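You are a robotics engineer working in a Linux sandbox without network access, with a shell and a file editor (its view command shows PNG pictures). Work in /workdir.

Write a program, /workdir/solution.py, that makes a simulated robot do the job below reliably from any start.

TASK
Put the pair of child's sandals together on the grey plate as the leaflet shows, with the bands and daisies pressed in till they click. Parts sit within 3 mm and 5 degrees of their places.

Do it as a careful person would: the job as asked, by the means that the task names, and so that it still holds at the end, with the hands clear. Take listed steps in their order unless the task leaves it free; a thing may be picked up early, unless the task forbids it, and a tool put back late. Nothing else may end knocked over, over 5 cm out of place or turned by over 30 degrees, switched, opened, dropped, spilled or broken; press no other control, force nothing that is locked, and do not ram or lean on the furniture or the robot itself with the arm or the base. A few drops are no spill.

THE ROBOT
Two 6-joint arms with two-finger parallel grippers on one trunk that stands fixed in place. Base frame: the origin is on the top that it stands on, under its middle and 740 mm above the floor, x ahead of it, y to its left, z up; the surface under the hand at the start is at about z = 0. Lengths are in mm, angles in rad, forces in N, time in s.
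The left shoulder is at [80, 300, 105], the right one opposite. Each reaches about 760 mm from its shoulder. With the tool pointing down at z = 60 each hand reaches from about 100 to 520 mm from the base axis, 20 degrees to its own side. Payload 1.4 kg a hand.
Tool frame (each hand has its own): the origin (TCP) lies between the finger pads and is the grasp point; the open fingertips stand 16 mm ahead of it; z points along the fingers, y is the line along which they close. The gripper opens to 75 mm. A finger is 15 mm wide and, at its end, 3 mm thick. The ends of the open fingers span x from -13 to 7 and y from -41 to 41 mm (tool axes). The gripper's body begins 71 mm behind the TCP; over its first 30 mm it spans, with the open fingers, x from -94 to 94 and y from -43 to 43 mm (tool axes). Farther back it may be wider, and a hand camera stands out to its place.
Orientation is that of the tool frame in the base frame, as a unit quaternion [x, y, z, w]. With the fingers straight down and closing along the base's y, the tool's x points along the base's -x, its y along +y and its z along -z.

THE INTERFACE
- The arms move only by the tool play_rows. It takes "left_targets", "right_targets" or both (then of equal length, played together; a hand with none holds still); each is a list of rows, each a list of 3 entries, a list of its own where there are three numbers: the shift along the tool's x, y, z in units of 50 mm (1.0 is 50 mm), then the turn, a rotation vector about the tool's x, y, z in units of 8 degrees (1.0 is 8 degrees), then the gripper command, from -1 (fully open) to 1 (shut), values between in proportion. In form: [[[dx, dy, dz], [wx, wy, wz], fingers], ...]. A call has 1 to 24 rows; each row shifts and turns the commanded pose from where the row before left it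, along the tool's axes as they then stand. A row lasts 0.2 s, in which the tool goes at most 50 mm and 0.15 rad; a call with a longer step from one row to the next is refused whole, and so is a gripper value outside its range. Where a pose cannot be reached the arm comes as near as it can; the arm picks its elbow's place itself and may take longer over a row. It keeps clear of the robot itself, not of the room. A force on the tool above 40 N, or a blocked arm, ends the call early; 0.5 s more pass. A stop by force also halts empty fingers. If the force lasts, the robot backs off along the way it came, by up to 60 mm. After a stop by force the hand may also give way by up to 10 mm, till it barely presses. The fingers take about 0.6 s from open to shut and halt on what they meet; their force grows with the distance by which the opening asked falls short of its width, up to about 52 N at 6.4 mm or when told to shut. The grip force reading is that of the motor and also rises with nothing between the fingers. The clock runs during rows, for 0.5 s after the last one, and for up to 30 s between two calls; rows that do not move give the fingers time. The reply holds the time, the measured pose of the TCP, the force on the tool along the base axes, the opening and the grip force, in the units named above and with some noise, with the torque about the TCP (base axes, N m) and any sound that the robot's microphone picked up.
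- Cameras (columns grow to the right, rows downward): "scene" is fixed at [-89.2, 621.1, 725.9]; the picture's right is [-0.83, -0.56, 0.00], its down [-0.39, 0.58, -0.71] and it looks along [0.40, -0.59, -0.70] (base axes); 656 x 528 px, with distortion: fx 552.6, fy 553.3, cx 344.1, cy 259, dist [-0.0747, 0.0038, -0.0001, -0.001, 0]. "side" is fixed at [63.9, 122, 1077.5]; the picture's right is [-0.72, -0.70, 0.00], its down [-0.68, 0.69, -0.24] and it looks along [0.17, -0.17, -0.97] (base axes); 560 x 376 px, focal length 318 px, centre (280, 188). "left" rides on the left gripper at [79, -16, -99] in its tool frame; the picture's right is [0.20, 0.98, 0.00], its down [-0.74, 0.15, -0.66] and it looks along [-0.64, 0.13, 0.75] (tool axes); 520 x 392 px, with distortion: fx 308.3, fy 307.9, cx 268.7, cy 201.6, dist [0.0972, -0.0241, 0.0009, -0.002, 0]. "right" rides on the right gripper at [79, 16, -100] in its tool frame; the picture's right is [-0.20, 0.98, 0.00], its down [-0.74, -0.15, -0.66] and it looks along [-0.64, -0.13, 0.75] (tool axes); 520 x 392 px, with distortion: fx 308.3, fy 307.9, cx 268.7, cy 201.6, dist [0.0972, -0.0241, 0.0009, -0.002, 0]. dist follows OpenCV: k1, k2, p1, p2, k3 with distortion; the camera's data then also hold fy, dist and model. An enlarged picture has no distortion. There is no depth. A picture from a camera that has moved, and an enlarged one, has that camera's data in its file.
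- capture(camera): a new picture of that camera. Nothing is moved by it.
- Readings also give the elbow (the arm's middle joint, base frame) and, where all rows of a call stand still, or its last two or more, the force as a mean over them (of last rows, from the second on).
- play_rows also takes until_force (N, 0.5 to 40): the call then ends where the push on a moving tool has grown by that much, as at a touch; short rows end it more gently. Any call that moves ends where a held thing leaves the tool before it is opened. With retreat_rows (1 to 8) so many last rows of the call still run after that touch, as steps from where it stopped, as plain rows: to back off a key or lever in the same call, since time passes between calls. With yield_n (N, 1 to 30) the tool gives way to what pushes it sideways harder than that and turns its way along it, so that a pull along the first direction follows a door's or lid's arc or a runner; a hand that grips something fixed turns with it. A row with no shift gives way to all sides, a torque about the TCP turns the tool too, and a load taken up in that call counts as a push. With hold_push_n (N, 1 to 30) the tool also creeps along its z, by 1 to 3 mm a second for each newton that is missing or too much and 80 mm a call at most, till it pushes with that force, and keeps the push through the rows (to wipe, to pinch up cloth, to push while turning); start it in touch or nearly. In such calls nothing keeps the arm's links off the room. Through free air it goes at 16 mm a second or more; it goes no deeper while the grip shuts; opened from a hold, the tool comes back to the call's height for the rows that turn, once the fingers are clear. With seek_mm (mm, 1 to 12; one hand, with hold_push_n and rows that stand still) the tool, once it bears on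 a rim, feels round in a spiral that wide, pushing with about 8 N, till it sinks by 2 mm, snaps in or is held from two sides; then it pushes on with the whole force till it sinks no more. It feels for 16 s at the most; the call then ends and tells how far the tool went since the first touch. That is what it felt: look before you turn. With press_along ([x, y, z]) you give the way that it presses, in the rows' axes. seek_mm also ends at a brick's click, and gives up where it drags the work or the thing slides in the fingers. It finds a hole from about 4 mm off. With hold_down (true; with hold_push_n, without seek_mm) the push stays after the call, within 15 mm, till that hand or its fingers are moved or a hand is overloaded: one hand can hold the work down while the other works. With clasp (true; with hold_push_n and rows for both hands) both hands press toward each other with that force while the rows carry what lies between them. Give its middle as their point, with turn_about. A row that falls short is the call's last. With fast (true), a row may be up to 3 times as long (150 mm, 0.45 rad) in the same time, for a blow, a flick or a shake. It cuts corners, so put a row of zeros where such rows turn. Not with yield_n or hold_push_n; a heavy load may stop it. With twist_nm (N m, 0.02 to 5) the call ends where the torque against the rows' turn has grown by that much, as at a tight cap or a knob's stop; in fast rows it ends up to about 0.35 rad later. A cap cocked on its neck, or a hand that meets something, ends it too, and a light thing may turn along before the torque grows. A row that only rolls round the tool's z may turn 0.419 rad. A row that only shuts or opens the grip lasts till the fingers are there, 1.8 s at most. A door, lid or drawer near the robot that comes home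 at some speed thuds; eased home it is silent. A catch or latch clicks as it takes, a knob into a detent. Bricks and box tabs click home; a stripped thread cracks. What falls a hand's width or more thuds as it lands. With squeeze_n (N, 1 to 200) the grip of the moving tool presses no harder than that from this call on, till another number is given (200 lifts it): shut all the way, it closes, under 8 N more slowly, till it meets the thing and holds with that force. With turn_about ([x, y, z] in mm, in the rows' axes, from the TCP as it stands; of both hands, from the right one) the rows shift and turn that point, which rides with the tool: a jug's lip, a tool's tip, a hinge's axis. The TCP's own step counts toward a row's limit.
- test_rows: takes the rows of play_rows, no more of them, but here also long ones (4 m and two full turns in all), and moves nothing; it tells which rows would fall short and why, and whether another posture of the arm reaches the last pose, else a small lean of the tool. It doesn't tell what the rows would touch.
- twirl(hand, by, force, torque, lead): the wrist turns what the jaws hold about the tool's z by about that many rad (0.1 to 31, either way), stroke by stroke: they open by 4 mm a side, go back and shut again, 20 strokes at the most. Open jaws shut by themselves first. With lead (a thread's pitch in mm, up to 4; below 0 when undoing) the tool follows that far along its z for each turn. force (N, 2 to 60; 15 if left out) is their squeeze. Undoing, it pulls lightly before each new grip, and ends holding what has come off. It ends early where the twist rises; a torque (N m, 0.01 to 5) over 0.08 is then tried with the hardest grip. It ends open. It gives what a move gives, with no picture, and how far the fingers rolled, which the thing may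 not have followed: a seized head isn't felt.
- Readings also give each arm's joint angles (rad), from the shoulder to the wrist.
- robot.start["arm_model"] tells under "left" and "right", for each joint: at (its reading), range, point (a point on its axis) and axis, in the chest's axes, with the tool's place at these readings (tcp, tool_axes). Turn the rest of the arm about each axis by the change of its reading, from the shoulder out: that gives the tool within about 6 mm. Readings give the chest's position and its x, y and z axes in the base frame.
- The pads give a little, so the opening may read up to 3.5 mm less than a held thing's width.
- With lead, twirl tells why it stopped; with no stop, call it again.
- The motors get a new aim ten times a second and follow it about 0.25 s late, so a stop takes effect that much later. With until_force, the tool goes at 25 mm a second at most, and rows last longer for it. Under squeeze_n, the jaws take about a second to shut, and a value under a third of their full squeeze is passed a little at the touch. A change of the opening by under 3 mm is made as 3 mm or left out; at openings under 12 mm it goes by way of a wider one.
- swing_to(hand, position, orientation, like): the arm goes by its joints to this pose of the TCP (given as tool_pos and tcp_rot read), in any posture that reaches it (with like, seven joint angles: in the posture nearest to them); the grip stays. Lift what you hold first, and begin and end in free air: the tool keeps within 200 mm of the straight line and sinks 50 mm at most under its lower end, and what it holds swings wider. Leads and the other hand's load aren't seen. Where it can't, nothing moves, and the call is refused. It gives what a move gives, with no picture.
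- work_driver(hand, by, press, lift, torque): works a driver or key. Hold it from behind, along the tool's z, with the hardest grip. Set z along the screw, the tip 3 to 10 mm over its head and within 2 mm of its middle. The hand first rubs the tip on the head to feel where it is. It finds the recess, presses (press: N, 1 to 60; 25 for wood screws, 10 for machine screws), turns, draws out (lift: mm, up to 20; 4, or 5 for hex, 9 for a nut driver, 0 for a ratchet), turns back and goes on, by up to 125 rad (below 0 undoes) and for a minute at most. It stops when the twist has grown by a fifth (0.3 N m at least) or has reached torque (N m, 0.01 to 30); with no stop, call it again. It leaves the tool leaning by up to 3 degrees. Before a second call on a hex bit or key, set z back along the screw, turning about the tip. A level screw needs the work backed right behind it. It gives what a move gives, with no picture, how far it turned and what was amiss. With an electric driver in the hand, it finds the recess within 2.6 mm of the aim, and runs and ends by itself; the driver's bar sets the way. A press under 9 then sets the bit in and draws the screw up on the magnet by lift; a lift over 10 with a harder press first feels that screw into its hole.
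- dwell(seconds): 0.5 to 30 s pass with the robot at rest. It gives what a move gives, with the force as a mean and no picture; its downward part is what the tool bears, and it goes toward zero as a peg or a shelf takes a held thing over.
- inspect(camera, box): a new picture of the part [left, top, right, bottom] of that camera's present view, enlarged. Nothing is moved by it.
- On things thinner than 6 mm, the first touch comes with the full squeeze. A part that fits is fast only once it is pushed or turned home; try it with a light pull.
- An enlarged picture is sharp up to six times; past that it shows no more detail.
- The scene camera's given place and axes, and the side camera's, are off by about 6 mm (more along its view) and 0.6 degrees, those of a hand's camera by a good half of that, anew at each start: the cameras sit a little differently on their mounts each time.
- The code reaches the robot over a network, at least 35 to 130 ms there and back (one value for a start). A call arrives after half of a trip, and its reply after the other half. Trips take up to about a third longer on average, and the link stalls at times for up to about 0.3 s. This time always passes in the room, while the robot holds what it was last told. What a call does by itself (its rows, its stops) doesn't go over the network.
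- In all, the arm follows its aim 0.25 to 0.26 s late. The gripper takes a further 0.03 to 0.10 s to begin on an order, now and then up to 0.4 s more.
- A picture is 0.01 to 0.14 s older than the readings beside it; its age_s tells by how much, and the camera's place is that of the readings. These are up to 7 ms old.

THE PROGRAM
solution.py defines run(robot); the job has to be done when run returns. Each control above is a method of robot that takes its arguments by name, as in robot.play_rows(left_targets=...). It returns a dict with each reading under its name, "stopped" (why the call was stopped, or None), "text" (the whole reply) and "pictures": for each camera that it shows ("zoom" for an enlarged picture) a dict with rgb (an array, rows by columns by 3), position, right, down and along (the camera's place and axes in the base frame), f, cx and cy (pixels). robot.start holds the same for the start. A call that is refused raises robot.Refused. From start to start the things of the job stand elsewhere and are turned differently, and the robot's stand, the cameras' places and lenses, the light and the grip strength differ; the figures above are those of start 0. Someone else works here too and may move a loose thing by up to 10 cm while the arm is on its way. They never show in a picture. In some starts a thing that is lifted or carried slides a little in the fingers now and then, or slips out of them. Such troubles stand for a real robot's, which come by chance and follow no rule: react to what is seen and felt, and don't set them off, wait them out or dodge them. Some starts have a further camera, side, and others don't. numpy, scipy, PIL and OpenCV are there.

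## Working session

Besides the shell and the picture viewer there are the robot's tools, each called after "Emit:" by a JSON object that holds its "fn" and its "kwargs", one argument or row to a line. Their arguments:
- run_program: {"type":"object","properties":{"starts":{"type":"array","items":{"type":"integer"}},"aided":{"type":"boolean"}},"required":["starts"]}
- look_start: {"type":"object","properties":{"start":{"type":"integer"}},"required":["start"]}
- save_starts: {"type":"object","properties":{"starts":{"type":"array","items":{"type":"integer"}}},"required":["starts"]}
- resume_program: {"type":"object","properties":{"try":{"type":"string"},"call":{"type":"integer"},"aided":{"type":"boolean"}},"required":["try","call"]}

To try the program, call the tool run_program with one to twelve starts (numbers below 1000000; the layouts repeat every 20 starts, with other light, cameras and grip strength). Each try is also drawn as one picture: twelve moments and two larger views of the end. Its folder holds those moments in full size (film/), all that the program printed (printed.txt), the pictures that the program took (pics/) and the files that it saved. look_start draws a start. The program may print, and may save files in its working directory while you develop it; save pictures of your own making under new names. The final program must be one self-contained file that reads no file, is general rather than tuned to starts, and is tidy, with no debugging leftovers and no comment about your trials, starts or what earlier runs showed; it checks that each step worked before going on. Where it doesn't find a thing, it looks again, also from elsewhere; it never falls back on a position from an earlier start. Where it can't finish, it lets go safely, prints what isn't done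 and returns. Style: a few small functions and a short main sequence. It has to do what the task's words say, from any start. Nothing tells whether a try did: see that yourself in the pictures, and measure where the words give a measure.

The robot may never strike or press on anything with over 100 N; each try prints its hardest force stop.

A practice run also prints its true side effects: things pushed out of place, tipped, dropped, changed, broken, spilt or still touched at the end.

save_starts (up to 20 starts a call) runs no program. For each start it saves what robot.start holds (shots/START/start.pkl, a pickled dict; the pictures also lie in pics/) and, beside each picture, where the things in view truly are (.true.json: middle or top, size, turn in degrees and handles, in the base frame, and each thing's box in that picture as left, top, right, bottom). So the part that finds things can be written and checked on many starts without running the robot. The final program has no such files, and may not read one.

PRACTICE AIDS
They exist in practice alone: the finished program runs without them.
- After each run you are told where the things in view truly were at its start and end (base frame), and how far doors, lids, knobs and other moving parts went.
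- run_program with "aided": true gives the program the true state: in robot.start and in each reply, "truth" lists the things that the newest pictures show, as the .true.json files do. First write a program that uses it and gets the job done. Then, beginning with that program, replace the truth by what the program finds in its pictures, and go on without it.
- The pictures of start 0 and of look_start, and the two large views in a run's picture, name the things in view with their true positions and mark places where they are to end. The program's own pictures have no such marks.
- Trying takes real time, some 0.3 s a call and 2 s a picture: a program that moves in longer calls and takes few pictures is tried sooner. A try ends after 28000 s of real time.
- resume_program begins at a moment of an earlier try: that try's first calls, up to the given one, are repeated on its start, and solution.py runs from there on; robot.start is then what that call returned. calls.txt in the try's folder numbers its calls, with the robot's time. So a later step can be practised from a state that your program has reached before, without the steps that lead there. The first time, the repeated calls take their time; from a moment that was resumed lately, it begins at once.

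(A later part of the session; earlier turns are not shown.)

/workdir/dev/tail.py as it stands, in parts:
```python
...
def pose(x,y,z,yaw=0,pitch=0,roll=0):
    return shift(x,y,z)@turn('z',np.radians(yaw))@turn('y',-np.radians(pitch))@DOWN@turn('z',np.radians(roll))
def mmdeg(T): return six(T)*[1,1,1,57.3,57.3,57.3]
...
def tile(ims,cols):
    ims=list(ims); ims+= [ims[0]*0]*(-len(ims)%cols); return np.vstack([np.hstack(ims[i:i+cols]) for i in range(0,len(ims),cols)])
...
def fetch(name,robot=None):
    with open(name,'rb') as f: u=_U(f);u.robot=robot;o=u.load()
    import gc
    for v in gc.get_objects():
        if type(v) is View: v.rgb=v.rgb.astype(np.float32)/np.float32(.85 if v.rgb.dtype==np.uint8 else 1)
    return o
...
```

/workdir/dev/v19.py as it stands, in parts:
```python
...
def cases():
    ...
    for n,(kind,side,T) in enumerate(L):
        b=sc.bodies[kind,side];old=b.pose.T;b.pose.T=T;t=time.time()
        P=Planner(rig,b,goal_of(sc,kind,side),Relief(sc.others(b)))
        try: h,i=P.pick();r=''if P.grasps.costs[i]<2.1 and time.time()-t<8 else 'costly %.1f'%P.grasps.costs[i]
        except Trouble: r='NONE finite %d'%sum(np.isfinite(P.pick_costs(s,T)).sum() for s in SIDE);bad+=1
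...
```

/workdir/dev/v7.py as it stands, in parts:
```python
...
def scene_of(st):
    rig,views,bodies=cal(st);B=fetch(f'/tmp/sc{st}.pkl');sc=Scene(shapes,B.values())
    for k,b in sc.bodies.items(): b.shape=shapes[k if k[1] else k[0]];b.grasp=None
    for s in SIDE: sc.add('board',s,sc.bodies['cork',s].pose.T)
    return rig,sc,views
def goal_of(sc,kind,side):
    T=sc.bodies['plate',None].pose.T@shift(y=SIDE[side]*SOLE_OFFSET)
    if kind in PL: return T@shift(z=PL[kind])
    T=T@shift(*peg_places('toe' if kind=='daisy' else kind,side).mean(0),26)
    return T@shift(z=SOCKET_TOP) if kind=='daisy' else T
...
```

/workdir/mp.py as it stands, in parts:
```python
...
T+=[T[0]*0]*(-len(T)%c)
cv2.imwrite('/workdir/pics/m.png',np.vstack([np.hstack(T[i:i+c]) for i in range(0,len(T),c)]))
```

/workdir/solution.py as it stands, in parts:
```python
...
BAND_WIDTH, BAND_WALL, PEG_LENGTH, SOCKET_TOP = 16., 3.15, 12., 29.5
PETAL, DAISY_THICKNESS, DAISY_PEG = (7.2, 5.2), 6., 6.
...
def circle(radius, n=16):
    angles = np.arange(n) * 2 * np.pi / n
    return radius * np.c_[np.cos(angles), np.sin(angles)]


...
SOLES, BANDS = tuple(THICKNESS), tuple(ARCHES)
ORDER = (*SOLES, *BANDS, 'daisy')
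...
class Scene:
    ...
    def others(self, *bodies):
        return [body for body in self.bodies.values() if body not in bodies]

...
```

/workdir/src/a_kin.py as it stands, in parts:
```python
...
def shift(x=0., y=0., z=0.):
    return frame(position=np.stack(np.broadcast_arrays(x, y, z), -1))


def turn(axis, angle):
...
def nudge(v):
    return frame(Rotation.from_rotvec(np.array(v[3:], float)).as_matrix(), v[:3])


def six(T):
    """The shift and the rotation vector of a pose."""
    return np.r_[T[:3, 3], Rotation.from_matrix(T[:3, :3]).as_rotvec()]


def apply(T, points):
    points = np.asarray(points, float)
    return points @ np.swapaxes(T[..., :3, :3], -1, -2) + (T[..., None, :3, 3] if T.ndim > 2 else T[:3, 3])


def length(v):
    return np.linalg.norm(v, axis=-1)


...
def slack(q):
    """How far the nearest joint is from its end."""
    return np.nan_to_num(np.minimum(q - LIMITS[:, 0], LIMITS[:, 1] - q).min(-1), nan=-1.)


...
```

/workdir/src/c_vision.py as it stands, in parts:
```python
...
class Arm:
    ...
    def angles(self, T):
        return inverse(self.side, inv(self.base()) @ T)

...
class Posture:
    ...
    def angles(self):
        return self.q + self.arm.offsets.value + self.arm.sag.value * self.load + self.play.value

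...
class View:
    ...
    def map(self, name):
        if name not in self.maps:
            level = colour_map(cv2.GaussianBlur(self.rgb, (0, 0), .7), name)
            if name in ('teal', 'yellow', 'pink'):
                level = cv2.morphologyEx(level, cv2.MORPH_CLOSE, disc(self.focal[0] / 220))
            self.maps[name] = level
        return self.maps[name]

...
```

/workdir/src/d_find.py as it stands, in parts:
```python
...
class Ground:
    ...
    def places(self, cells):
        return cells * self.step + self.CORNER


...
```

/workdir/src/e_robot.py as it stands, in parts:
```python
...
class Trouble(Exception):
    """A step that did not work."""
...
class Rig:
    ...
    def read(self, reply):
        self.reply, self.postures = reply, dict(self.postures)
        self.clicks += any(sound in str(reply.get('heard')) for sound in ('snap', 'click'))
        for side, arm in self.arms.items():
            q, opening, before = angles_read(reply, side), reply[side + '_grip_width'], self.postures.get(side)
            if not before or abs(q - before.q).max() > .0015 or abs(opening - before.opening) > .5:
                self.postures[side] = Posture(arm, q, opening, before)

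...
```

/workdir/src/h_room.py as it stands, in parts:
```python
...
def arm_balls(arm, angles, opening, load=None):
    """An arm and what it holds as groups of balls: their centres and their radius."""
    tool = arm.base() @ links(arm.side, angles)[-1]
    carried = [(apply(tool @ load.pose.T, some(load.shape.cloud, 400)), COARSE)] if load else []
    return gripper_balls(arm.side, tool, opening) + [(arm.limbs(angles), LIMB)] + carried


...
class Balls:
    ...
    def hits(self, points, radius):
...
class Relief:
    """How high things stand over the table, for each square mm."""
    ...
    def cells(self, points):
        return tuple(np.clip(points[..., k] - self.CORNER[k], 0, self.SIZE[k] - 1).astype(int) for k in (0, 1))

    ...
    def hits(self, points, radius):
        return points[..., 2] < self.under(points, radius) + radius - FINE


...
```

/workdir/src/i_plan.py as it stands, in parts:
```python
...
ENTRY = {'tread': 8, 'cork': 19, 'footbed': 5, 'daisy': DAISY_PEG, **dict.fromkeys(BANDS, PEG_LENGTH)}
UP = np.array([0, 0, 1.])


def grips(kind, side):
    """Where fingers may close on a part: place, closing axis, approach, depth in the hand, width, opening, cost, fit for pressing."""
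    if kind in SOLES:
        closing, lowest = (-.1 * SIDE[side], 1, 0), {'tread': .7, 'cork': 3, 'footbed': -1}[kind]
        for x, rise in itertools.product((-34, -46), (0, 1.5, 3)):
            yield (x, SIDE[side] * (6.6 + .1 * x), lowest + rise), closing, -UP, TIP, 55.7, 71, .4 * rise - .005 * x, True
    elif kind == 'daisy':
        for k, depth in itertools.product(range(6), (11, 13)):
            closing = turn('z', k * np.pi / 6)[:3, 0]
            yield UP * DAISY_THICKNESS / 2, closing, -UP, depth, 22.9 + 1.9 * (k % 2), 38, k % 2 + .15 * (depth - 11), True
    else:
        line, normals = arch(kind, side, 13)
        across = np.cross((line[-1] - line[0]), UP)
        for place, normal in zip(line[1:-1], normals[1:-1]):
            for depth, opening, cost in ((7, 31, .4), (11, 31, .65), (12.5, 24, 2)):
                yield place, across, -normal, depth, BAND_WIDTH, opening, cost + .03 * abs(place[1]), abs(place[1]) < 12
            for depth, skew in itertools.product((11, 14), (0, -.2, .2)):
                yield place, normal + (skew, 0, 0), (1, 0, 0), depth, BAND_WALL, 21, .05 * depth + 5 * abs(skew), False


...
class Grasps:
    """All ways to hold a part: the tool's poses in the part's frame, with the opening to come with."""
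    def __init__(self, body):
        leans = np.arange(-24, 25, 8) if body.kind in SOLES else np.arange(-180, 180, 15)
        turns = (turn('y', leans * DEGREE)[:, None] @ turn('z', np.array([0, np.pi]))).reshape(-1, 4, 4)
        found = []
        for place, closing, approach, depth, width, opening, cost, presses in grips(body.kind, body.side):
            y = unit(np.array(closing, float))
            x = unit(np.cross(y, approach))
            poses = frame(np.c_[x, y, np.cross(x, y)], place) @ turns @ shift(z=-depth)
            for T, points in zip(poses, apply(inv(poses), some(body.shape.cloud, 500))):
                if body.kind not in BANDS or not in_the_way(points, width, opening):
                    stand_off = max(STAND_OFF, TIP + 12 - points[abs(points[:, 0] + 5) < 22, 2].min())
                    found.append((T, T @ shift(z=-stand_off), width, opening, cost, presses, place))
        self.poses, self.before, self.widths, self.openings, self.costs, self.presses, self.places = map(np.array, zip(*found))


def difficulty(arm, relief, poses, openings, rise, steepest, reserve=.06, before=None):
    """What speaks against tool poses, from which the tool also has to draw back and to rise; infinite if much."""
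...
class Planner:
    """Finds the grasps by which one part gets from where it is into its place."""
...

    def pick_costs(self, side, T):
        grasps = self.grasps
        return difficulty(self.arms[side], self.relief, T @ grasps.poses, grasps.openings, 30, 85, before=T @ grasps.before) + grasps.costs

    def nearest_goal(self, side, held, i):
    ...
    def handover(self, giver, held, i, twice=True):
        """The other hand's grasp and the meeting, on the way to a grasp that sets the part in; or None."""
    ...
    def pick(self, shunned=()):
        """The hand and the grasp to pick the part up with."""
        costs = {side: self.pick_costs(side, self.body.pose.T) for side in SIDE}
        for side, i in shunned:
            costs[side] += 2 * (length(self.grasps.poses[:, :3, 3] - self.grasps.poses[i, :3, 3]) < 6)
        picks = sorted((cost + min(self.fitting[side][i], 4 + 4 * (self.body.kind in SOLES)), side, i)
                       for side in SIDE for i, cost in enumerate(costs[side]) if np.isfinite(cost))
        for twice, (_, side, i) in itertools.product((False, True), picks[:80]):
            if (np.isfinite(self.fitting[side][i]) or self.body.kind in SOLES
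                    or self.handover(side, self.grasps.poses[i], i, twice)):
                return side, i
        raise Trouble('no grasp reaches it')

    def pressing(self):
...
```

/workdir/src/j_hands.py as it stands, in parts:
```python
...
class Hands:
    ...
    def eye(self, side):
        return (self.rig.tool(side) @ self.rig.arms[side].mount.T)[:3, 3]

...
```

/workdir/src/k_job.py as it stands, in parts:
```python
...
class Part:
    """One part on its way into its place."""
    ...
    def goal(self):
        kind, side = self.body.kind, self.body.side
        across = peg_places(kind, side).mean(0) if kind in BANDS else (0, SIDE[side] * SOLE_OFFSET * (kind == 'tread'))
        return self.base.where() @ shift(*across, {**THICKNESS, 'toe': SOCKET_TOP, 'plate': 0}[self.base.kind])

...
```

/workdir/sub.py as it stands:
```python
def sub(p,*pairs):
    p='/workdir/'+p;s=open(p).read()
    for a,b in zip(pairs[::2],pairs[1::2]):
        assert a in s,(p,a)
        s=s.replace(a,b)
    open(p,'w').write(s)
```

```bash
cd /workdir; cat > dev/v20.py <<'E'
from v19 import *
C=cases();ims=[]
for a in sys.argv[1:]:
    st,n=map(int,a.split(':'));kind,side,T=C[st][n]
    rig,sc,views=scene_of(st);del views
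    for b in sc.bodies.values(): b.local=np.eye(4)
    b=sc.bodies[kind,side];b.pose.T=T;R=Relief(sc.others(b));c=apply(T,b.shape.centre)
    H=R.widened[0].copy();p=apply(T,b.shape.cloud);i,j=R.cells(c)
    im=cv2.applyColorMap((H*6).clip(0,255).astype(np.uint8),cv2.COLORMAP_VIRIDIS)
    for q in p[np.argsort(p[:,2])]: im[R.cells(q)]=(0,int(np.clip(q[2]*6,0,255)),255)
    ims.append(cv2.resize(im[i+70:i-70:-1,j+70:j-70:-1],None,fx=3,fy=3,interpolation=cv2.INTER_NEAREST));cv2.putText(ims[-1],a,(5,20),0,.7,(255,255,255),2)
    G=Grasps(b);arm=rig.arms[side];poses=T@G.poses;ways=[arm.angles(X) for X in (poses,T@G.before,shift(z=30)@poses)]
    spare=np.min([arm.slack(a) for a in ways],0);tilt=np.degrees(np.arccos(-poses[:,2,2]));print(a,kind,'reach',((spare>.06)&(tilt<85)).sum(),'of',len(poses));L=[]
    for i in np.flatnonzero((spare>.0)&(tilt<85)):
        o=[]
        for w in ways[:2]:
          for k,(ce,r) in enumerate(arm_balls(arm,w[i:i+1],G.openings[i])):
            h=R.hits(ce,r)[0]
            if h.any(): o.append((k,int(h.sum()),(ce[0][h].mean(0)-c*(1,1,0)).round().tolist()))
        L.append((sum(x[1] for x in o),i,G.widths[i],round(tilt[i]),spare[i].round(2),o))
    for l in sorted(L)[:3]: print('   ',*l)
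cv2.imwrite('/workdir/pics/m.png',tile(ims,4))
E
cd dev; python v20.py 10:3 10:7 10:9 10:15 10:18 7:1 7:27 15:7 15:11 3:26
```

```text
10:3 daisy reach 107 of 576
    2 574 24.799999999999997 15 0.66 [(0, 2, [12.0, 21.0, 20.0])]
    8 572 24.799999999999997 30 1.06 [(0, 8, [-6.0, 5.0, 10.0])]
    15 526 24.799999999999997 15 0.66 [(0, 15, [4.0, 10.0, 13.0])]
10:7 daisy reach 42 of 576
    29 254 22.9 30 0.03 [(0, 27, [-3.0, 8.0, 7.0]), (1, 2, [-4.0, 34.0, 23.0])]
    44 206 22.9 30 0.04 [(0, 40, [-2.0, 7.0, 6.0]), (1, 4, [-4.0, 37.0, 23.0])]
    50 348 24.799999999999997 19 0.55 [(0, 46, [-8.0, -5.0, 16.0]), (1, 4, [-17.0, 26.0, 37.0])]
10:9 middle reach 458 of 2228
    4 491 16.0 52 0.04 [(0, 2, [-34.0, 47.0, 20.0]), (1, 2, [-35.0, 13.0, 22.0])]
    4 498 16.0 58 0.62 [(1, 4, [-38.0, 79.0, 17.0])]
    13 355 16.0 55 0.66 [(0, 9, [-13.0, 32.0, 9.0]), (1, 4, [-30.0, 50.0, 18.0])]
10:15 daisy reach 114 of 576
    53 165 24.799999999999997 1 0.21 [(0, 53, [-6.0, -20.0, 17.0])]
    53 167 24.799999999999997 14 0.61 [(0, 53, [-7.0, -15.0, 18.0])]
    56 261 22.9 15 0.29 [(0, 55, [-5.0, 17.0, 21.0]), (1, 1, [84.0, 59.0, 55.0])]
10:18 toe reach 458 of 1955
    29 680 16.0 50 0.18 [(0, 29, [-18.0, 12.0, 20.0])]
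    29 685 16.0 49 0.67 [(0, 29, [-18.0, 14.0, 20.0])]
    31 682 16.0 48 0.34 [(0, 31, [-18.0, 14.0, 20.0])]
7:1 middle reach 499 of 2228
    30 1586 16.0 65 0.62 [(1, 30, [-77.0, -77.0, 19.0])]
    33 1588 16.0 66 0.55 [(1, 33, [-90.0, -39.0, 20.0])]
    37 1542 16.0 66 0.55 [(1, 36, [-88.0, -39.0, 21.0]), (1, 1, [-82.0, -14.0, 26.0])]
7:27 daisy reach 110 of 576
    2 339 24.799999999999997 15 0.74 [(0, 2, [11.0, -25.0, 25.0])]
    6 341 24.799999999999997 30 0.93 [(0, 6, [-4.0, 0.0, 8.0])]
    14 291 24.799999999999997 15 0.74 [(0, 14, [3.0, -11.0, 14.0])]
15:7 daisy reach 106 of 576
    10 530 24.799999999999997 36 1.1 [(0, 10, [5.0, -20.0, 19.0])]
    13 532 24.799999999999997 21 0.68 [(0, 13, [7.0, -7.0, 19.0])]
    14 438 22.9 21 0.11 [(0, 9, [-17.0, 21.0, 22.0]), (1, 5, [23.0, 64.0, 47.0])]
15:11 daisy reach 84 of 576
    88 445 22.9 30 0.12 [(0, 87, [11.0, 3.0, 31.0]), (1, 1, [12.0, -3.0, 56.0])]
    95 443 22.9 33 0.27 [(0, 78, [9.0, 5.0, 27.0]), (1, 17, [-83.0, 61.0, 29.0])]
    106 440 22.9 41 0.79 [(0, 105, [11.0, 3.0, 32.0]), (1, 1, [-107.0, 109.0, 33.0])]
3:26 toe reach 211 of 1955
    3 1385 3.15 34 1.07 [(0, 3, [-15.0, -3.0, 20.0])]
    4 1386 3.15 19 0.72 [(0, 4, [-14.0, -3.0, 20.0])]
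    4 1550 3.15 6 0.39 [(0, 3, [-16.0, -3.0, 20.0]), (1, 1, [-17.0, -9.0, 49.0])]
```

View /workdir/pics/m.png

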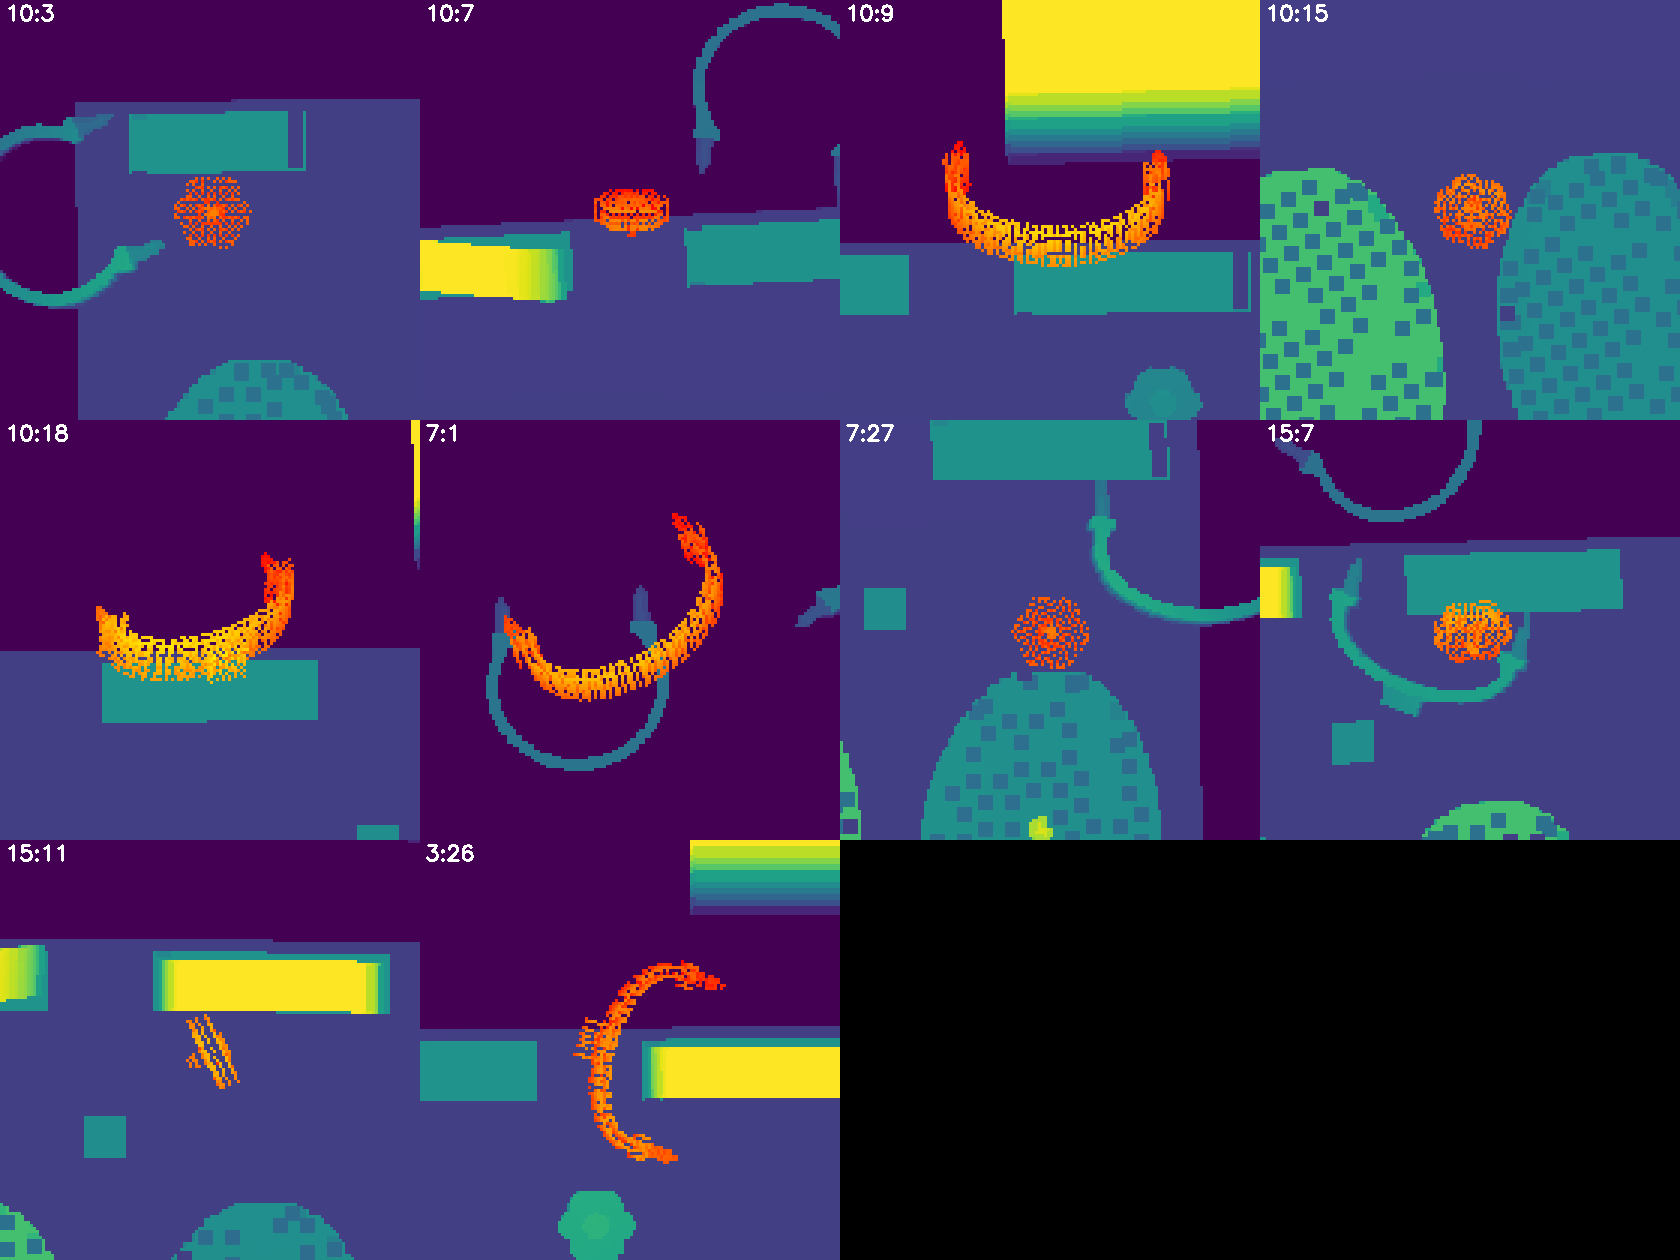

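```bash
cd /workdir; python - <<'E'
from sub import sub
sub('src/i_plan.py',
"""UP = np.array([0, 0, 1.])
""","""UP = np.array([0, 0, 1.])
SKEWS = [[shift(z=12) @ nudge((0, 0, 0, x, 0, z)) @ shift(z=-12) for x, z in turns]
         for turns in ([(0, 0)], circle(.22, 8), circle(.45, 12))]
""",
"""        for k, depth in itertools.product(range(6), (11, 13)):
            closing = turn('z', k * np.pi / 6)[:3, 0]
            yield UP * DAISY_THICKNESS / 2, closing, -UP, depth, 22.9 + 1.9 * (k % 2), 38, k % 2 + .15 * (depth - 11), True
""","""        for k, (depth, opening, cost) in itertools.product(range(6), ((11, 38, 0), (13, 38, .3), (13.5, 32, 2))):
            closing = turn('z', k * np.pi / 6)[:3, 0]
            yield UP * DAISY_THICKNESS / 2, closing, -UP, depth, 22.9 + 1.9 * (k % 2), opening, cost + k % 2, True
""",
"""            for depth, skew in itertools.product((11, 14), (0, -.2, .2)):
                yield place, normal + (skew, 0, 0), (1, 0, 0), depth, BAND_WALL, 21, .05 * depth + 5 * abs(skew), False
""","""            for depth, opening, cost in ((11, 21, .55), (14, 21, .7), (17, 15, 2)):
                yield place, normal, (1, 0, 0), depth, BAND_WALL, opening, cost, False
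""",
"""    def pick_costs(self, side, T):
        grasps = self.grasps
        return difficulty(self.arms[side], self.relief, T @ grasps.poses, grasps.openings, 30, 85, before=T @ grasps.before) + grasps.costs
""","""    def pick_costs(self, side, T, skew=np.eye(4)):
        at, before = T @ self.grasps.poses @ skew, T @ self.grasps.aimed_from(skew)
        return difficulty(self.arms[side], self.relief, at, self.grasps.openings, 30, 85, before=before) + self.grasps.costs
""",
"""                    found.append((T, T @ shift(z=-stand_off), width, opening, cost, presses, place))
        self.poses, self.before, self.widths, self.openings, self.costs, self.presses, self.places = map(np.array, zip(*found))
""","""                    found.append((T, shift(z=-stand_off), width, opening, cost, presses, place))
        self.poses, self.back, self.widths, self.openings, self.costs, self.presses, self.places = map(np.array, zip(*found))
        self.before = self.poses @ self.back

    def aimed_from(self, skew):
        return self.poses @ skew @ self.back
""",
"""        costs = {side: self.pick_costs(side, self.body.pose.T) for side in SIDE}
        for side, i in shunned:
            costs[side] += 2 * (length(self.grasps.poses[:, :3, 3] - self.grasps.poses[i, :3, 3]) < 6)
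        picks = sorted((cost + min(self.fitting[side][i], 4 + 4 * (self.body.kind in SOLES)), side, i)
                       for side in SIDE for i, cost in enumerate(costs[side]) if np.isfinite(cost))
        for twice, (_, side, i) in itertools.product((False, True), picks[:80]):
            if (np.isfinite(self.fitting[side][i]) or self.body.kind in SOLES
                    or self.handover(side, self.grasps.poses[i], i, twice)):
                return side, i
        raise Trouble('no grasp reaches it')
""","""        sole = self.body.kind in SOLES
        for skews in SKEWS[:1 if sole else None]:
            costs = {side: np.array([self.pick_costs(side, self.body.pose.T, skew) for skew in skews]) for side in SIDE}
            for side, i in shunned:
                costs[side] += 2 * (length(self.grasps.poses[:, :3, 3] - self.grasps.poses[i, :3, 3]) < 6)
            picks = sorted((cost + min(self.fitting[side][i], 4 + 4 * sole), side, i)
                           for side in SIDE for i, cost in enumerate(costs[side].min(0)) if np.isfinite(cost))
            for twice, (_, side, i) in itertools.product((False, True), picks[:80]):
                if sole or np.isfinite(self.fitting[side][i]) or self.handover(side, self.grasps.poses[i], i, twice):
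                    return side, i, skews[costs[side][:, i].argmin()]
        raise Trouble('no grasp reaches it')
""")
s=open('dev/v19.py').read()
s=s.replace("try: h,i=P.pick();r=''if P.grasps.costs[i]<2.1 and time.time()-t<8 else 'costly %.1f'%P.grasps.costs[i]","try: h,i,S=P.pick();r=''if P.grasps.costs[i]<1.9 and time.time()-t<8 and S[1,1]>.999 else 'costly %.1f %.2f w%d'%(P.grasps.costs[i],length(six(S)[3:]),P.grasps.widths[i])")
s=s.replace("kind,side,T=C","kind,side,T=C").replace("        b=sc.bodies[kind,side];old=b.pose.T;b.pose.T=T;t=time.time()\n        P=Planner(rig,b,goal_of(sc,kind,side),Relief(sc.others(b)))","        b=sc.bodies[kind,side];old=b.pose.T;b.pose.T=T;t=time.time()\n        P=Planner(rig,b,goal_of(sc,kind,side),Relief([o for o in sc.others(b) if o.kind not in ORDER or ORDER.index(o.kind)>=ORDER.index(kind)]))")
open('dev/v19.py','w').write(s)
E
cd dev; time python v19.py; cat > v18.py <<'E'
from lib import *
for n in (852,861,870):
    hands=fetch(f'/workdir/runs/036_start10/t{n}.pkl');sc=hands.scene;rig=hands.rig
    b=sc.bodies['toe','left'];R=Relief(sc.others(b));part=Part(hands,'toe','left');T=b.pose.T;t=time.time()
    P=Planner(rig,b,part.goal(),R);G=P.grasps;h,i,S=P.pick();print(h,G.places[i],G.widths[i],G.costs[i],mmdeg(S),time.time()-t)
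E
python v18.py
```

```text
10 leaflet [544. -63.]
   3 daisy [473. 321.  13.] r 414.0 x [-0.54 -0.84  0.  ] z [-0. -0. -1.] costly 3.0 0.00 w24 1
   7 daisy [ 514. -414.   12.] r 468.0 x [ 0.33 -0.02 -0.94] z [ 0.94 -0.01  0.33] costly 2.0 0.22 w22 1
   9 middle [522. 133.  20.] r 492.0 x [-0.63 -0.04 -0.78] z [-0.78  0.07  0.62] costly 1.3 0.22 w16 1
   17 middle [485. 415.  18.] r 440.0 x [-0.3  -0.15 -0.94] z [-0.92  0.31  0.24] costly 2.0 0.00 w3 1
   18 toe [517. 216.  23.] r 465.0 x [-0.7   0.11 -0.7 ] z [-0.68 -0.39  0.62] costly 2.3 0.45 w16 2
   24 instep [516. 150.  31.] r 480.0 x [-0.49 -0.59 -0.64] z [-0.81  0.04  0.58] costly 2.3 0.00 w16 0
7 leaflet [538.  48.]
   1 middle [585. 451.  18.] r 546.0 x [-0.41 -0.13 -0.9 ] z [-0.75 -0.52  0.42] costly 0.4 0.22 w16 1
   10 toe [526. 528.   8.] r 518.0 x [ 0.11  0.08 -0.99] z [-0.72  0.69 -0.02] costly 2.0 0.00 w3 1
15 leaflet [550. 138.]
   7 daisy [ 470. -157.   19.] r 435.0 x [-0.24 -0.88 -0.41] z [ 0.77  0.09 -0.64] costly 2.0 0.00 w22 1
   11 daisy [482. 315.  19.] r 423.0 x [-0.  0. -1.] z [ 0.45 -0.89 -0.  ] costly 0.3 0.22 w22 3
3 leaflet [544.  69.]
   4 instep [ 515. -173.   28.] r 473.0 x [-0.74 -0.41 -0.53] z [-0.45 -0.28  0.85] costly 2.3 0.00 w16 1
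bad 0
left [-2.18 16.82 18.9 ] 3.15 0.55 [  0.52   2.61   0.3   12.89   0.   -22.33] 2.648658275604248
left [-2.18 16.82 18.9 ] 3.15 0.55 [  0.52   2.61   0.3   12.89   0.   -22.33] 1.883843183517456
left [  2.18 -16.82  18.9 ] 3.15 0.55 [  0.52   2.61   0.3   12.89   0.   -22.33] 1.887692928314209
real	1m15.372s
user	1m14.821s
sys	0m0.467s
```

```bash
cd /workdir; ls runs | tr '\n' ' '; python - <<'E'
import re,glob,numpy as np
rows=[]
for f in sorted(glob.glob('runs/03[0-5]*/printed.txt')):
    for l in open(f):
        if ' refine ' in l and '|' in l:
            P=re.findall(r'(\w+) (\d\.\d\d)/(\d+)',l)
            n=np.array([int(p[2]) for p in P[1:]]);s=np.array([float(p[1]) for p in P[1:]]);tot=(n/np.maximum(s,.01)).sum()
            rows.append((n.sum()/max(tot,1),n.sum(),s.max(),f[5:16],l.strip()[:200]))
rows.sort();print(len(rows))
for r in rows[:12]: print('%.2f %d %.2f %s %s'%r)
print(np.percentile([r[0] for r in rows],[1,5,25,50]),np.percentile([r[1] for r in rows],[0,1,5,25,50]))
E
sed -n 150,379p src/c_vision.py
```

```text
002_start1 003_start6 004_start6 005_start6 006_start6 007_start6 008_start0 008_start11 008_start13 008_start15 008_start18 008_start19 008_start3 008_start8 009_start0 010_start0 011_start0 011_start1 011_start10 011_start12 011_start14 011_start16 011_start17 011_start2 011_start4 011_start5 011_start7 011_start9 012_start0 013_start0 014_start0 015_start0 016_start0 017_start0 018_start0 019_start0 020_start0 021_start0 021_start3 021_start7 022_start3 023_start0 024_start0 025_start0 026_start0 027_start3 028_start3 029_start3 030_start3 031_start0 031_start1 032_start0 033_start2 033_start3 033_start4 033_start5 034_start5 035_start10 035_start11 035_start6 035_start7 035_start8 035_start9 036_start10 037_start21 1142
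0.43 130 0.43 033_start5/ [566]  refine 88 instep 0.54/58 [-1.9, -1.1, -0.4, 0.6, -0.1, 0.2] | footbed 0.43/130 [-0.3, -0.8, 1.4, -0.4, -0.2, -0.1]
0.46 184 0.46 033_start5/ [536]  refine 83 instep 0.88/126 [-0.1, -2.8, -2.4, -0.6, -0.1, 0.1] | footbed 0.46/184 [-0.6, 0.9, 1.4, -0.6, 0.1, 0.5]
0.50 96 0.74 035_start8/ [1002]  refine 175 daisy 0.72/57 [-0.4, 0.5, -0.5, 0.9, 0.5, -0.2] | footbed 0.00/0 [0.0, -0.5, -0.3, -0.0, 0.0, 0.7] | instep 0.16/4  | middle 0.32/25  | toe 0.74/67
0.57 162 0.57 033_start5/ [566]  refine 89 instep 0.97/112 [0.3, 1.3, -0.3, 0.3, -0.1, 0.4] | footbed 0.57/162 [0.6, -0.1, 0.9, -0.4, -0.1, -0.0]
0.57 162 0.73 033_start4/ [380]  refine 55 footbed 0.77/288 [-0.3, 0.7, 0.2, 0.1, 0.3, -0.1] | footbed 0.73/149 [-0.3, 1.0, -0.5, 0.2, 0.1, -0.2] | cork 0.12/8  | plate 0.38/5
0.59 294 0.85 035_start9/ [795]  refine 130 toe 0.94/149 [0.2, 0.3, -1.0, -0.0, -0.4, 0.2] | footbed 0.36/40 [-0.4, 0.5, 0.9, 0.3, -0.0, 0.2] | instep 0.33/46  | middle 0.85/208
0.60 307 0.82 035_start9/ [799]  refine 131 toe 0.96/152 [-0.6, 0.6, 0.6, -0.1, 0.2, -0.1] | footbed 0.42/58 [0.2, -0.3, -0.5, -0.4, -0.1, 0.0] | instep 0.39/49  | middle 0.82/200
0.61 338 0.86 035_start9/ [777]  refine 126 toe 0.98/144 [0.3, 0.6, 0.2, -0.7, -0.1, 0.1] | footbed 0.44/69 [0.4, -0.1, -0.1, -0.5, -0.3, 0.1] | instep 0.38/56  | middle 0.86/213
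0.62 308 0.84 035_start9/ [853]  refine 141 toe 0.86/135 [0.1, -0.0, -0.6, -0.1, -0.1, 0.2] | footbed 0.45/57 [0.0, -0.3, 0.8, 0.1, 0.1, 0.3] | instep 0.34/43  | middle 0.84/208
0.62 118 1.00 031_start1/ [262]  refine 34 cork 0.64/112 [-0.0, -0.2, 1.4, -0.2, -0.0, -0.3] | cork 0.60/48 [0.1, -0.2, 0.9, -0.0, -0.1, -0.1] | plate 1.00/67  | tread 0.07/3
0.62 315 0.88 035_start9/ [781]  refine 127 toe 0.97/140 [-0.1, 0.3, 0.5, 0.5, 0.3, -0.1] | footbed 0.39/54 [0.1, -0.1, 0.2, -0.2, -0.1, 0.0] | instep 0.38/47  | middle 0.88/214
0.63 128 0.95 031_start1/ [216]  refine 25 cork 0.77/160 [0.3, -0.1, 1.0, 0.4, 0.0, 0.2] | plate 0.95/41 [0.3, 0.1, 0.8, 0.1, -0.0, -0.0] | tread 0.10/5  | tread 0.75/82
[0.63397717 0.73043656 0.8292333  0.88987227] [ 71.  85. 107. 185. 276.]
class View:
    """A picture of a hand's camera, freed of distortion, with the postures of the arms at that time."""

    def __init__(self, picture, side, postures, balance=1.):
        self.side, self.postures, self.arm = side, postures, postures[side].arm
        self.focal = np.array([picture['f'], picture.get('fy', picture['f'])])
        self.centre = np.array([picture['cx'], picture['cy']]) - .5
        self.rgb = picture['rgb'].astype(np.float32) * np.float32(balance)
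        self.size = self.rgb.shape[1::-1]
        self.blind = np.zeros(self.rgb.shape[:2], np.uint8)
        if 'dist' in picture:
            K = np.c_[np.r_[np.diag(self.focal), [[0, 0]]], np.r_[self.centre, 1]]
            maps = cv2.initUndistortRectifyMap(K, np.array(picture['dist'], float), None, K, self.size, cv2.CV_32FC1)
            self.rgb = cv2.remap(self.rgb, *maps, cv2.INTER_CUBIC, borderMode=cv2.BORDER_REPLICATE).clip(0)
            self.blind = cv2.remap(self.blind, *maps, cv2.INTER_NEAREST, borderValue=1)
        self.blind[[0, -1]] = self.blind[:, [0, -1]] = 1
        self.maps = {}

    def camera(self):
        return self.postures[self.side].tool() @ self.arm.mount.T

    def effects(self):
        return self.postures[self.side].effects() + [(self.arm.mount, twists(self.camera()))]

    def relative(self, body):
        return inv(self.camera()) @ body.where(self.postures)

    def pixels(self, points):
        """The pixels of points given in the camera's frame."""
        return points[..., :2] / np.maximum(points[..., 2:], 10) * self.focal + self.centre

    def project(self, points):
        return self.pixels(apply(inv(self.camera()), points))

    def rays(self, uv):
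        local = np.concatenate([(uv - self.centre) / self.focal, np.ones(uv.shape[:-1] + (1,))], -1)
        return unit(local) @ self.camera()[:3, :3].T

    def on_level(self, uv, z):
        eye, rays = self.camera()[:3, 3], self.rays(uv)
        return eye + rays * ((z - eye[2]) / np.minimum(rays[..., 2], -1e-3))[..., None]

    def map(self, name):
        if name not in self.maps:
            level = colour_map(cv2.GaussianBlur(self.rgb, (0, 0), .7), name)
            if name in ('teal', 'yellow', 'pink'):
                level = cv2.morphologyEx(level, cv2.MORPH_CLOSE, disc(self.focal[0] / 220))
            self.maps[name] = level
        return self.maps[name]

    def draw(self, shape, T, mask=None):
        """The mask of a shape whose pose in the camera's frame is T."""
        mask = np.zeros_like(self.blind) if mask is None else mask
        points = apply(T, shape.corners)
        corners = np.round(self.pixels(points) * 16).astype(np.int32)
        facing = ((shape.normals @ T[:3, :3].T) * points[shape.ends - 1]).sum(1) < 0
        for i in np.flatnonzero(facing):
            cv2.fillPoly(mask, [corners[shape.ends[i] - len(shape.faces[i]):shape.ends[i]]], 1, shift=4)
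        return mask

    def grippers(self):
        mask = np.zeros_like(self.blind)
        for posture in self.postures.values():
            T = inv(self.camera()) @ posture.tool()
            pieces = gripper_pieces(posture.arm.side, posture.opening)[:7 if posture.arm is self.arm else None]
            balls = [centre + at_height(circle(LIMB - 8), 0) for centre in apply(inv(self.camera()), posture.arm.limbs(posture.q))]
            for points in [apply(T, piece) for piece in pieces] + balls:
                if points[:, 2].min() > 20:
                    cv2.fillConvexPoly(mask, cv2.convexHull(np.round(self.pixels(points)).astype(np.int32)), 1)
        return mask

    def clear(self, covers=(), margin=1.5):
        """The pixels that neither a gripper nor one of the covering bodies hides."""
        mask = self.grippers()
        for body in covers:
            if self.sees(body):
                self.draw(body.shape, self.relative(body), mask)
        return 1 - (grow(mask, margin * self.focal[0] / 140) | grow(self.blind, 3))

    def sees(self, body):
        centre = apply(self.relative(body), body.shape.centre)
        reach = 1.5 * body.shape.radius * self.focal[0] / max(centre[2], 10)
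        return centre[2] > 20 and (abs(self.pixels(centre) - np.divide(self.size, 2)) < np.divide(self.size, 2) + reach).all()


# ---------------------------------------------------------------- measuring and fitting

class Sighting:
    """Points of a body, each with a line in a picture on which it was seen to lie."""

    def __init__(self, view, body, found, expected, tolerance):
        self.view, self.body, self.expected, self.tolerance = view, body, expected, tolerance
        self.points, self.uv, self.normals, self.weights = [np.concatenate(part) for part in zip(*found)]

    def misses(self):
        uv = self.view.pixels(apply(self.view.relative(self.body), self.points))
        return ((uv - self.uv) * self.normals).sum(1)

    def agreement(self):
        return self.weights[abs(self.misses()) < 1.5 * self.tolerance].sum()

    def equations(self, lenience):
        """The normal equations for a twist of the body; a blur that swells its outline evenly is let pass."""
        C, tolerance = self.view.camera(), self.tolerance * lenience
        world = apply(self.body.where(self.view.postures), self.points)
        local = apply(inv(C), world)
        misses = ((self.view.pixels(local) - self.uv) * self.normals).sum(1)
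        slope = self.normals * self.view.focal / local[:, 2:]
        slope = np.c_[slope, -(slope * local[:, :2]).sum(1) / local[:, 2]] @ C[:3, :3].T
        J = np.c_[slope, np.cross(world, slope)]
        weights = self.weights / (1 + (misses / tolerance) ** 2) ** 2 / tolerance ** 2
        swell = weights * (self.weights == 1)
        pull = J.T @ swell / (swell.sum() + (2 / self.tolerance) ** 2)
        return J.T @ (J * weights[:, None]) - np.outer(pull, J.T @ swell), J.T @ (misses * weights) - pull * (misses @ swell)


NOTHING = (np.zeros((0, 3)), np.zeros((0, 2)), np.zeros((0, 2)), np.zeros(0))


def find_rim(view, shape, T, colour, rim, clear, reach):
    """Looks across each visible edge for the step out of the body's colour."""
    points = apply(T, rim[:, 0])
    tangent, outward, first, second, twin = np.moveaxis(rim[:, 1:] @ T[:3, :3].T, 1, 0)
    front = [(normal * points).sum(1) < 0 for normal in (first, second)]
    uv = view.pixels(points)
    normals = unit(view.pixels(points + .1 * tangent) - uv)[:, ::-1] * (1, -1)
    normals *= np.sign((normals * (view.pixels(points + .1 * outward) - uv)).sum(1))[:, None]
    keep = (front[0] != front[1]) & (points[:, 2] > 20) & (sample(clear, uv) > 0)
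    apart = abs((normals * (view.pixels(points + twin) - uv)).sum(1)) * ((outward * points).sum(1) < 0)
    keep &= (apart < reach / 3) | (apart > 2.4 * reach)
    if colour == 'eye':
        keep &= T[:3, 2] @ unit(T[:3, 3]) < -.3
    elif rim[:, 4].any():
        keep &= sample(view.draw(getattr(shape, 'coloured', shape), T), uv + 2 * normals) == 0
    if not keep.any():
        return NOTHING, 0
    uv, normals = uv[keep], normals[keep]
    steps = np.arange(-reach - 3, reach + 3.1, .5)
    lines = uv[:, None] + steps[:, None] * normals[:, None]
    level = sample(view.map(colour), lines)
    change = length(gaussian_filter1d(sample(view.rgb, lines), 1.5, axis=1, order=1))
    score = np.clip(np.roll(level, 4, 1) - np.roll(level, -4, 1), 0, .7) * (sample(clear, lines) > 0)
    score *= (change >= np.roll(change, 1, 1)) & (change >= np.roll(change, -1, 1)) & (abs(steps) <= reach)
    best = (score * change ** .5 / (1 + (steps / reach) ** 2)).argmax(1)
    i = np.arange(len(uv))
    before, peak, after = [change[i, (best + k) % len(steps)] for k in (-1, 0, 1)]
    offset = steps[best] + .25 * np.clip((after - before) / np.maximum(2 * peak - before - after, 1e-6), -1, 1)
    good = score[i, best] > .12
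    return (rim[keep, 0][good], (uv + offset[:, None] * normals)[good], normals[good], np.ones(good.sum())), len(uv)


def find_holes(view, shape, T, clear, reach):
    """Finds the middle of each visible hole from its dark disc and then from its rim."""
    found, expected = [NOTHING], 0
    rays, radii = at_height(circle(1, 24), 0), np.arange(-1.6, 1.61, .1)
    for *place, radius in shape.holes:
        local = apply(T, place)
        if T[:3, 2] @ unit(local) > -.25 or not sample(clear, view.pixels(apply(T, place + radius * rays))).all():
            continue
        expected += 16
        middle, wide = np.array(place), min(reach * local[2] / view.focal[0], 12)
        grid = np.arange(-wide - 2 * radius, wide + 2 * radius, .5)
        patch = middle + np.stack(np.broadcast_arrays(grid[None], grid[:, None], 0), -1)
        dark = sample(view.map('dark'), view.pixels(apply(T, patch)))
        blob = cv2.GaussianBlur(dark, (0, 0), 1.2 * radius) - cv2.GaussianBlur(dark, (0, 0), 3 * radius)
        middle = patch.reshape(-1, 3)[(blob * (length(patch - middle) <= wide + .5)).argmax()]
        for _ in range(3):
            lines = middle + rays[:, None] * (radius + radii)[:, None]
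            light = sample(view.rgb, view.pixels(apply(T, lines))).mean(-1)
            rise = gaussian_filter1d(light, 2, axis=1, order=1)
            weights = np.maximum(rise - .6 * rise.max(1, keepdims=True), 0) + 1e-9
            offsets = weights @ radii / weights.sum(1)
            move = 2 * offsets @ rays / len(rays)
            middle = middle + move
        round_enough = (offsets - rays @ move).std() < .3 and abs(offsets.mean()) < .6
        if round_enough and np.median(light[:, 0] / light[:, -1].clip(1)) < .85:
            found.append((np.array([place] * 2), view.pixels(apply(T, [middle] * 2)), np.eye(2), np.full(2, 8.)))
    return found, expected


def measure(view, body, clear, reach):
    """Looks for a body's holes and edges within so many mm of where they are expected."""
    T = view.relative(body)
    reach = max(reach * view.focal[0] / max(apply(T, body.shape.centre)[2], 60), 2.5)
    found, expected = find_holes(view, body.shape, T, clear, reach)
    for colour, rim in body.shape.rims:
        edges, count = find_rim(view, body.shape, T, colour, rim, clear, reach)
        found.append(edges)
        expected += count
    return Sighting(view, body, found, expected, reach / 3)


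def solve(sightings, unknowns, lenience=1., rounds=2):
    """Changes the unknowns so that the bodies' points fall where they were seen."""
    index = {id(unknown): slice(6 * i, 6 * i + 6) for i, unknown in enumerate(unknowns)}
    stiffness = np.concatenate([unknown.spread for unknown in unknowns]) ** -2
    for _ in range(rounds):
        H, g = np.diag(stiffness), stiffness * np.concatenate([unknown.error() for unknown in unknowns])
        for sighting in sightings:
            effect = np.zeros((6, len(g)))
            for sign, effects in ((1, sighting.body.effects(sighting.view.postures)), (-1, sighting.view.effects())):
                for unknown, twist in effects:
                    if id(unknown) in index:
                        effect[:, index[id(unknown)]] += sign * twist
            curvature, gradient = sighting.equations(lenience)
            H += effect.T @ curvature @ effect
            g += effect.T @ gradient
        for unknown, change in zip(unknowns, np.linalg.solve(H, -g).reshape(-1, 6)):
            unknown.step(change)


def plays(views):
    return list({id(p.play): p.play for view in views for p in view.postures.values()}.values())


def track(watched, unknowns, reaches):
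    """Measures bodies in the clear parts of pictures and fits in turn, each time nearer to the expected edges."""
    sightings = []
    for reach in reaches:
        sightings = [measure(view, body, clear, reach) for view, body, clear in watched]
        solve(sightings, unknowns)
    return sightings


def support(sightings, body):
    """The share of a body's expected edges that were found in place, and their number."""
    own = [s for s in sightings if s.body is body]
    agreeing = sum(s.agreement() for s in own)
    return agreeing / max(sum(s.expected for s in own), 1), agreeing
```

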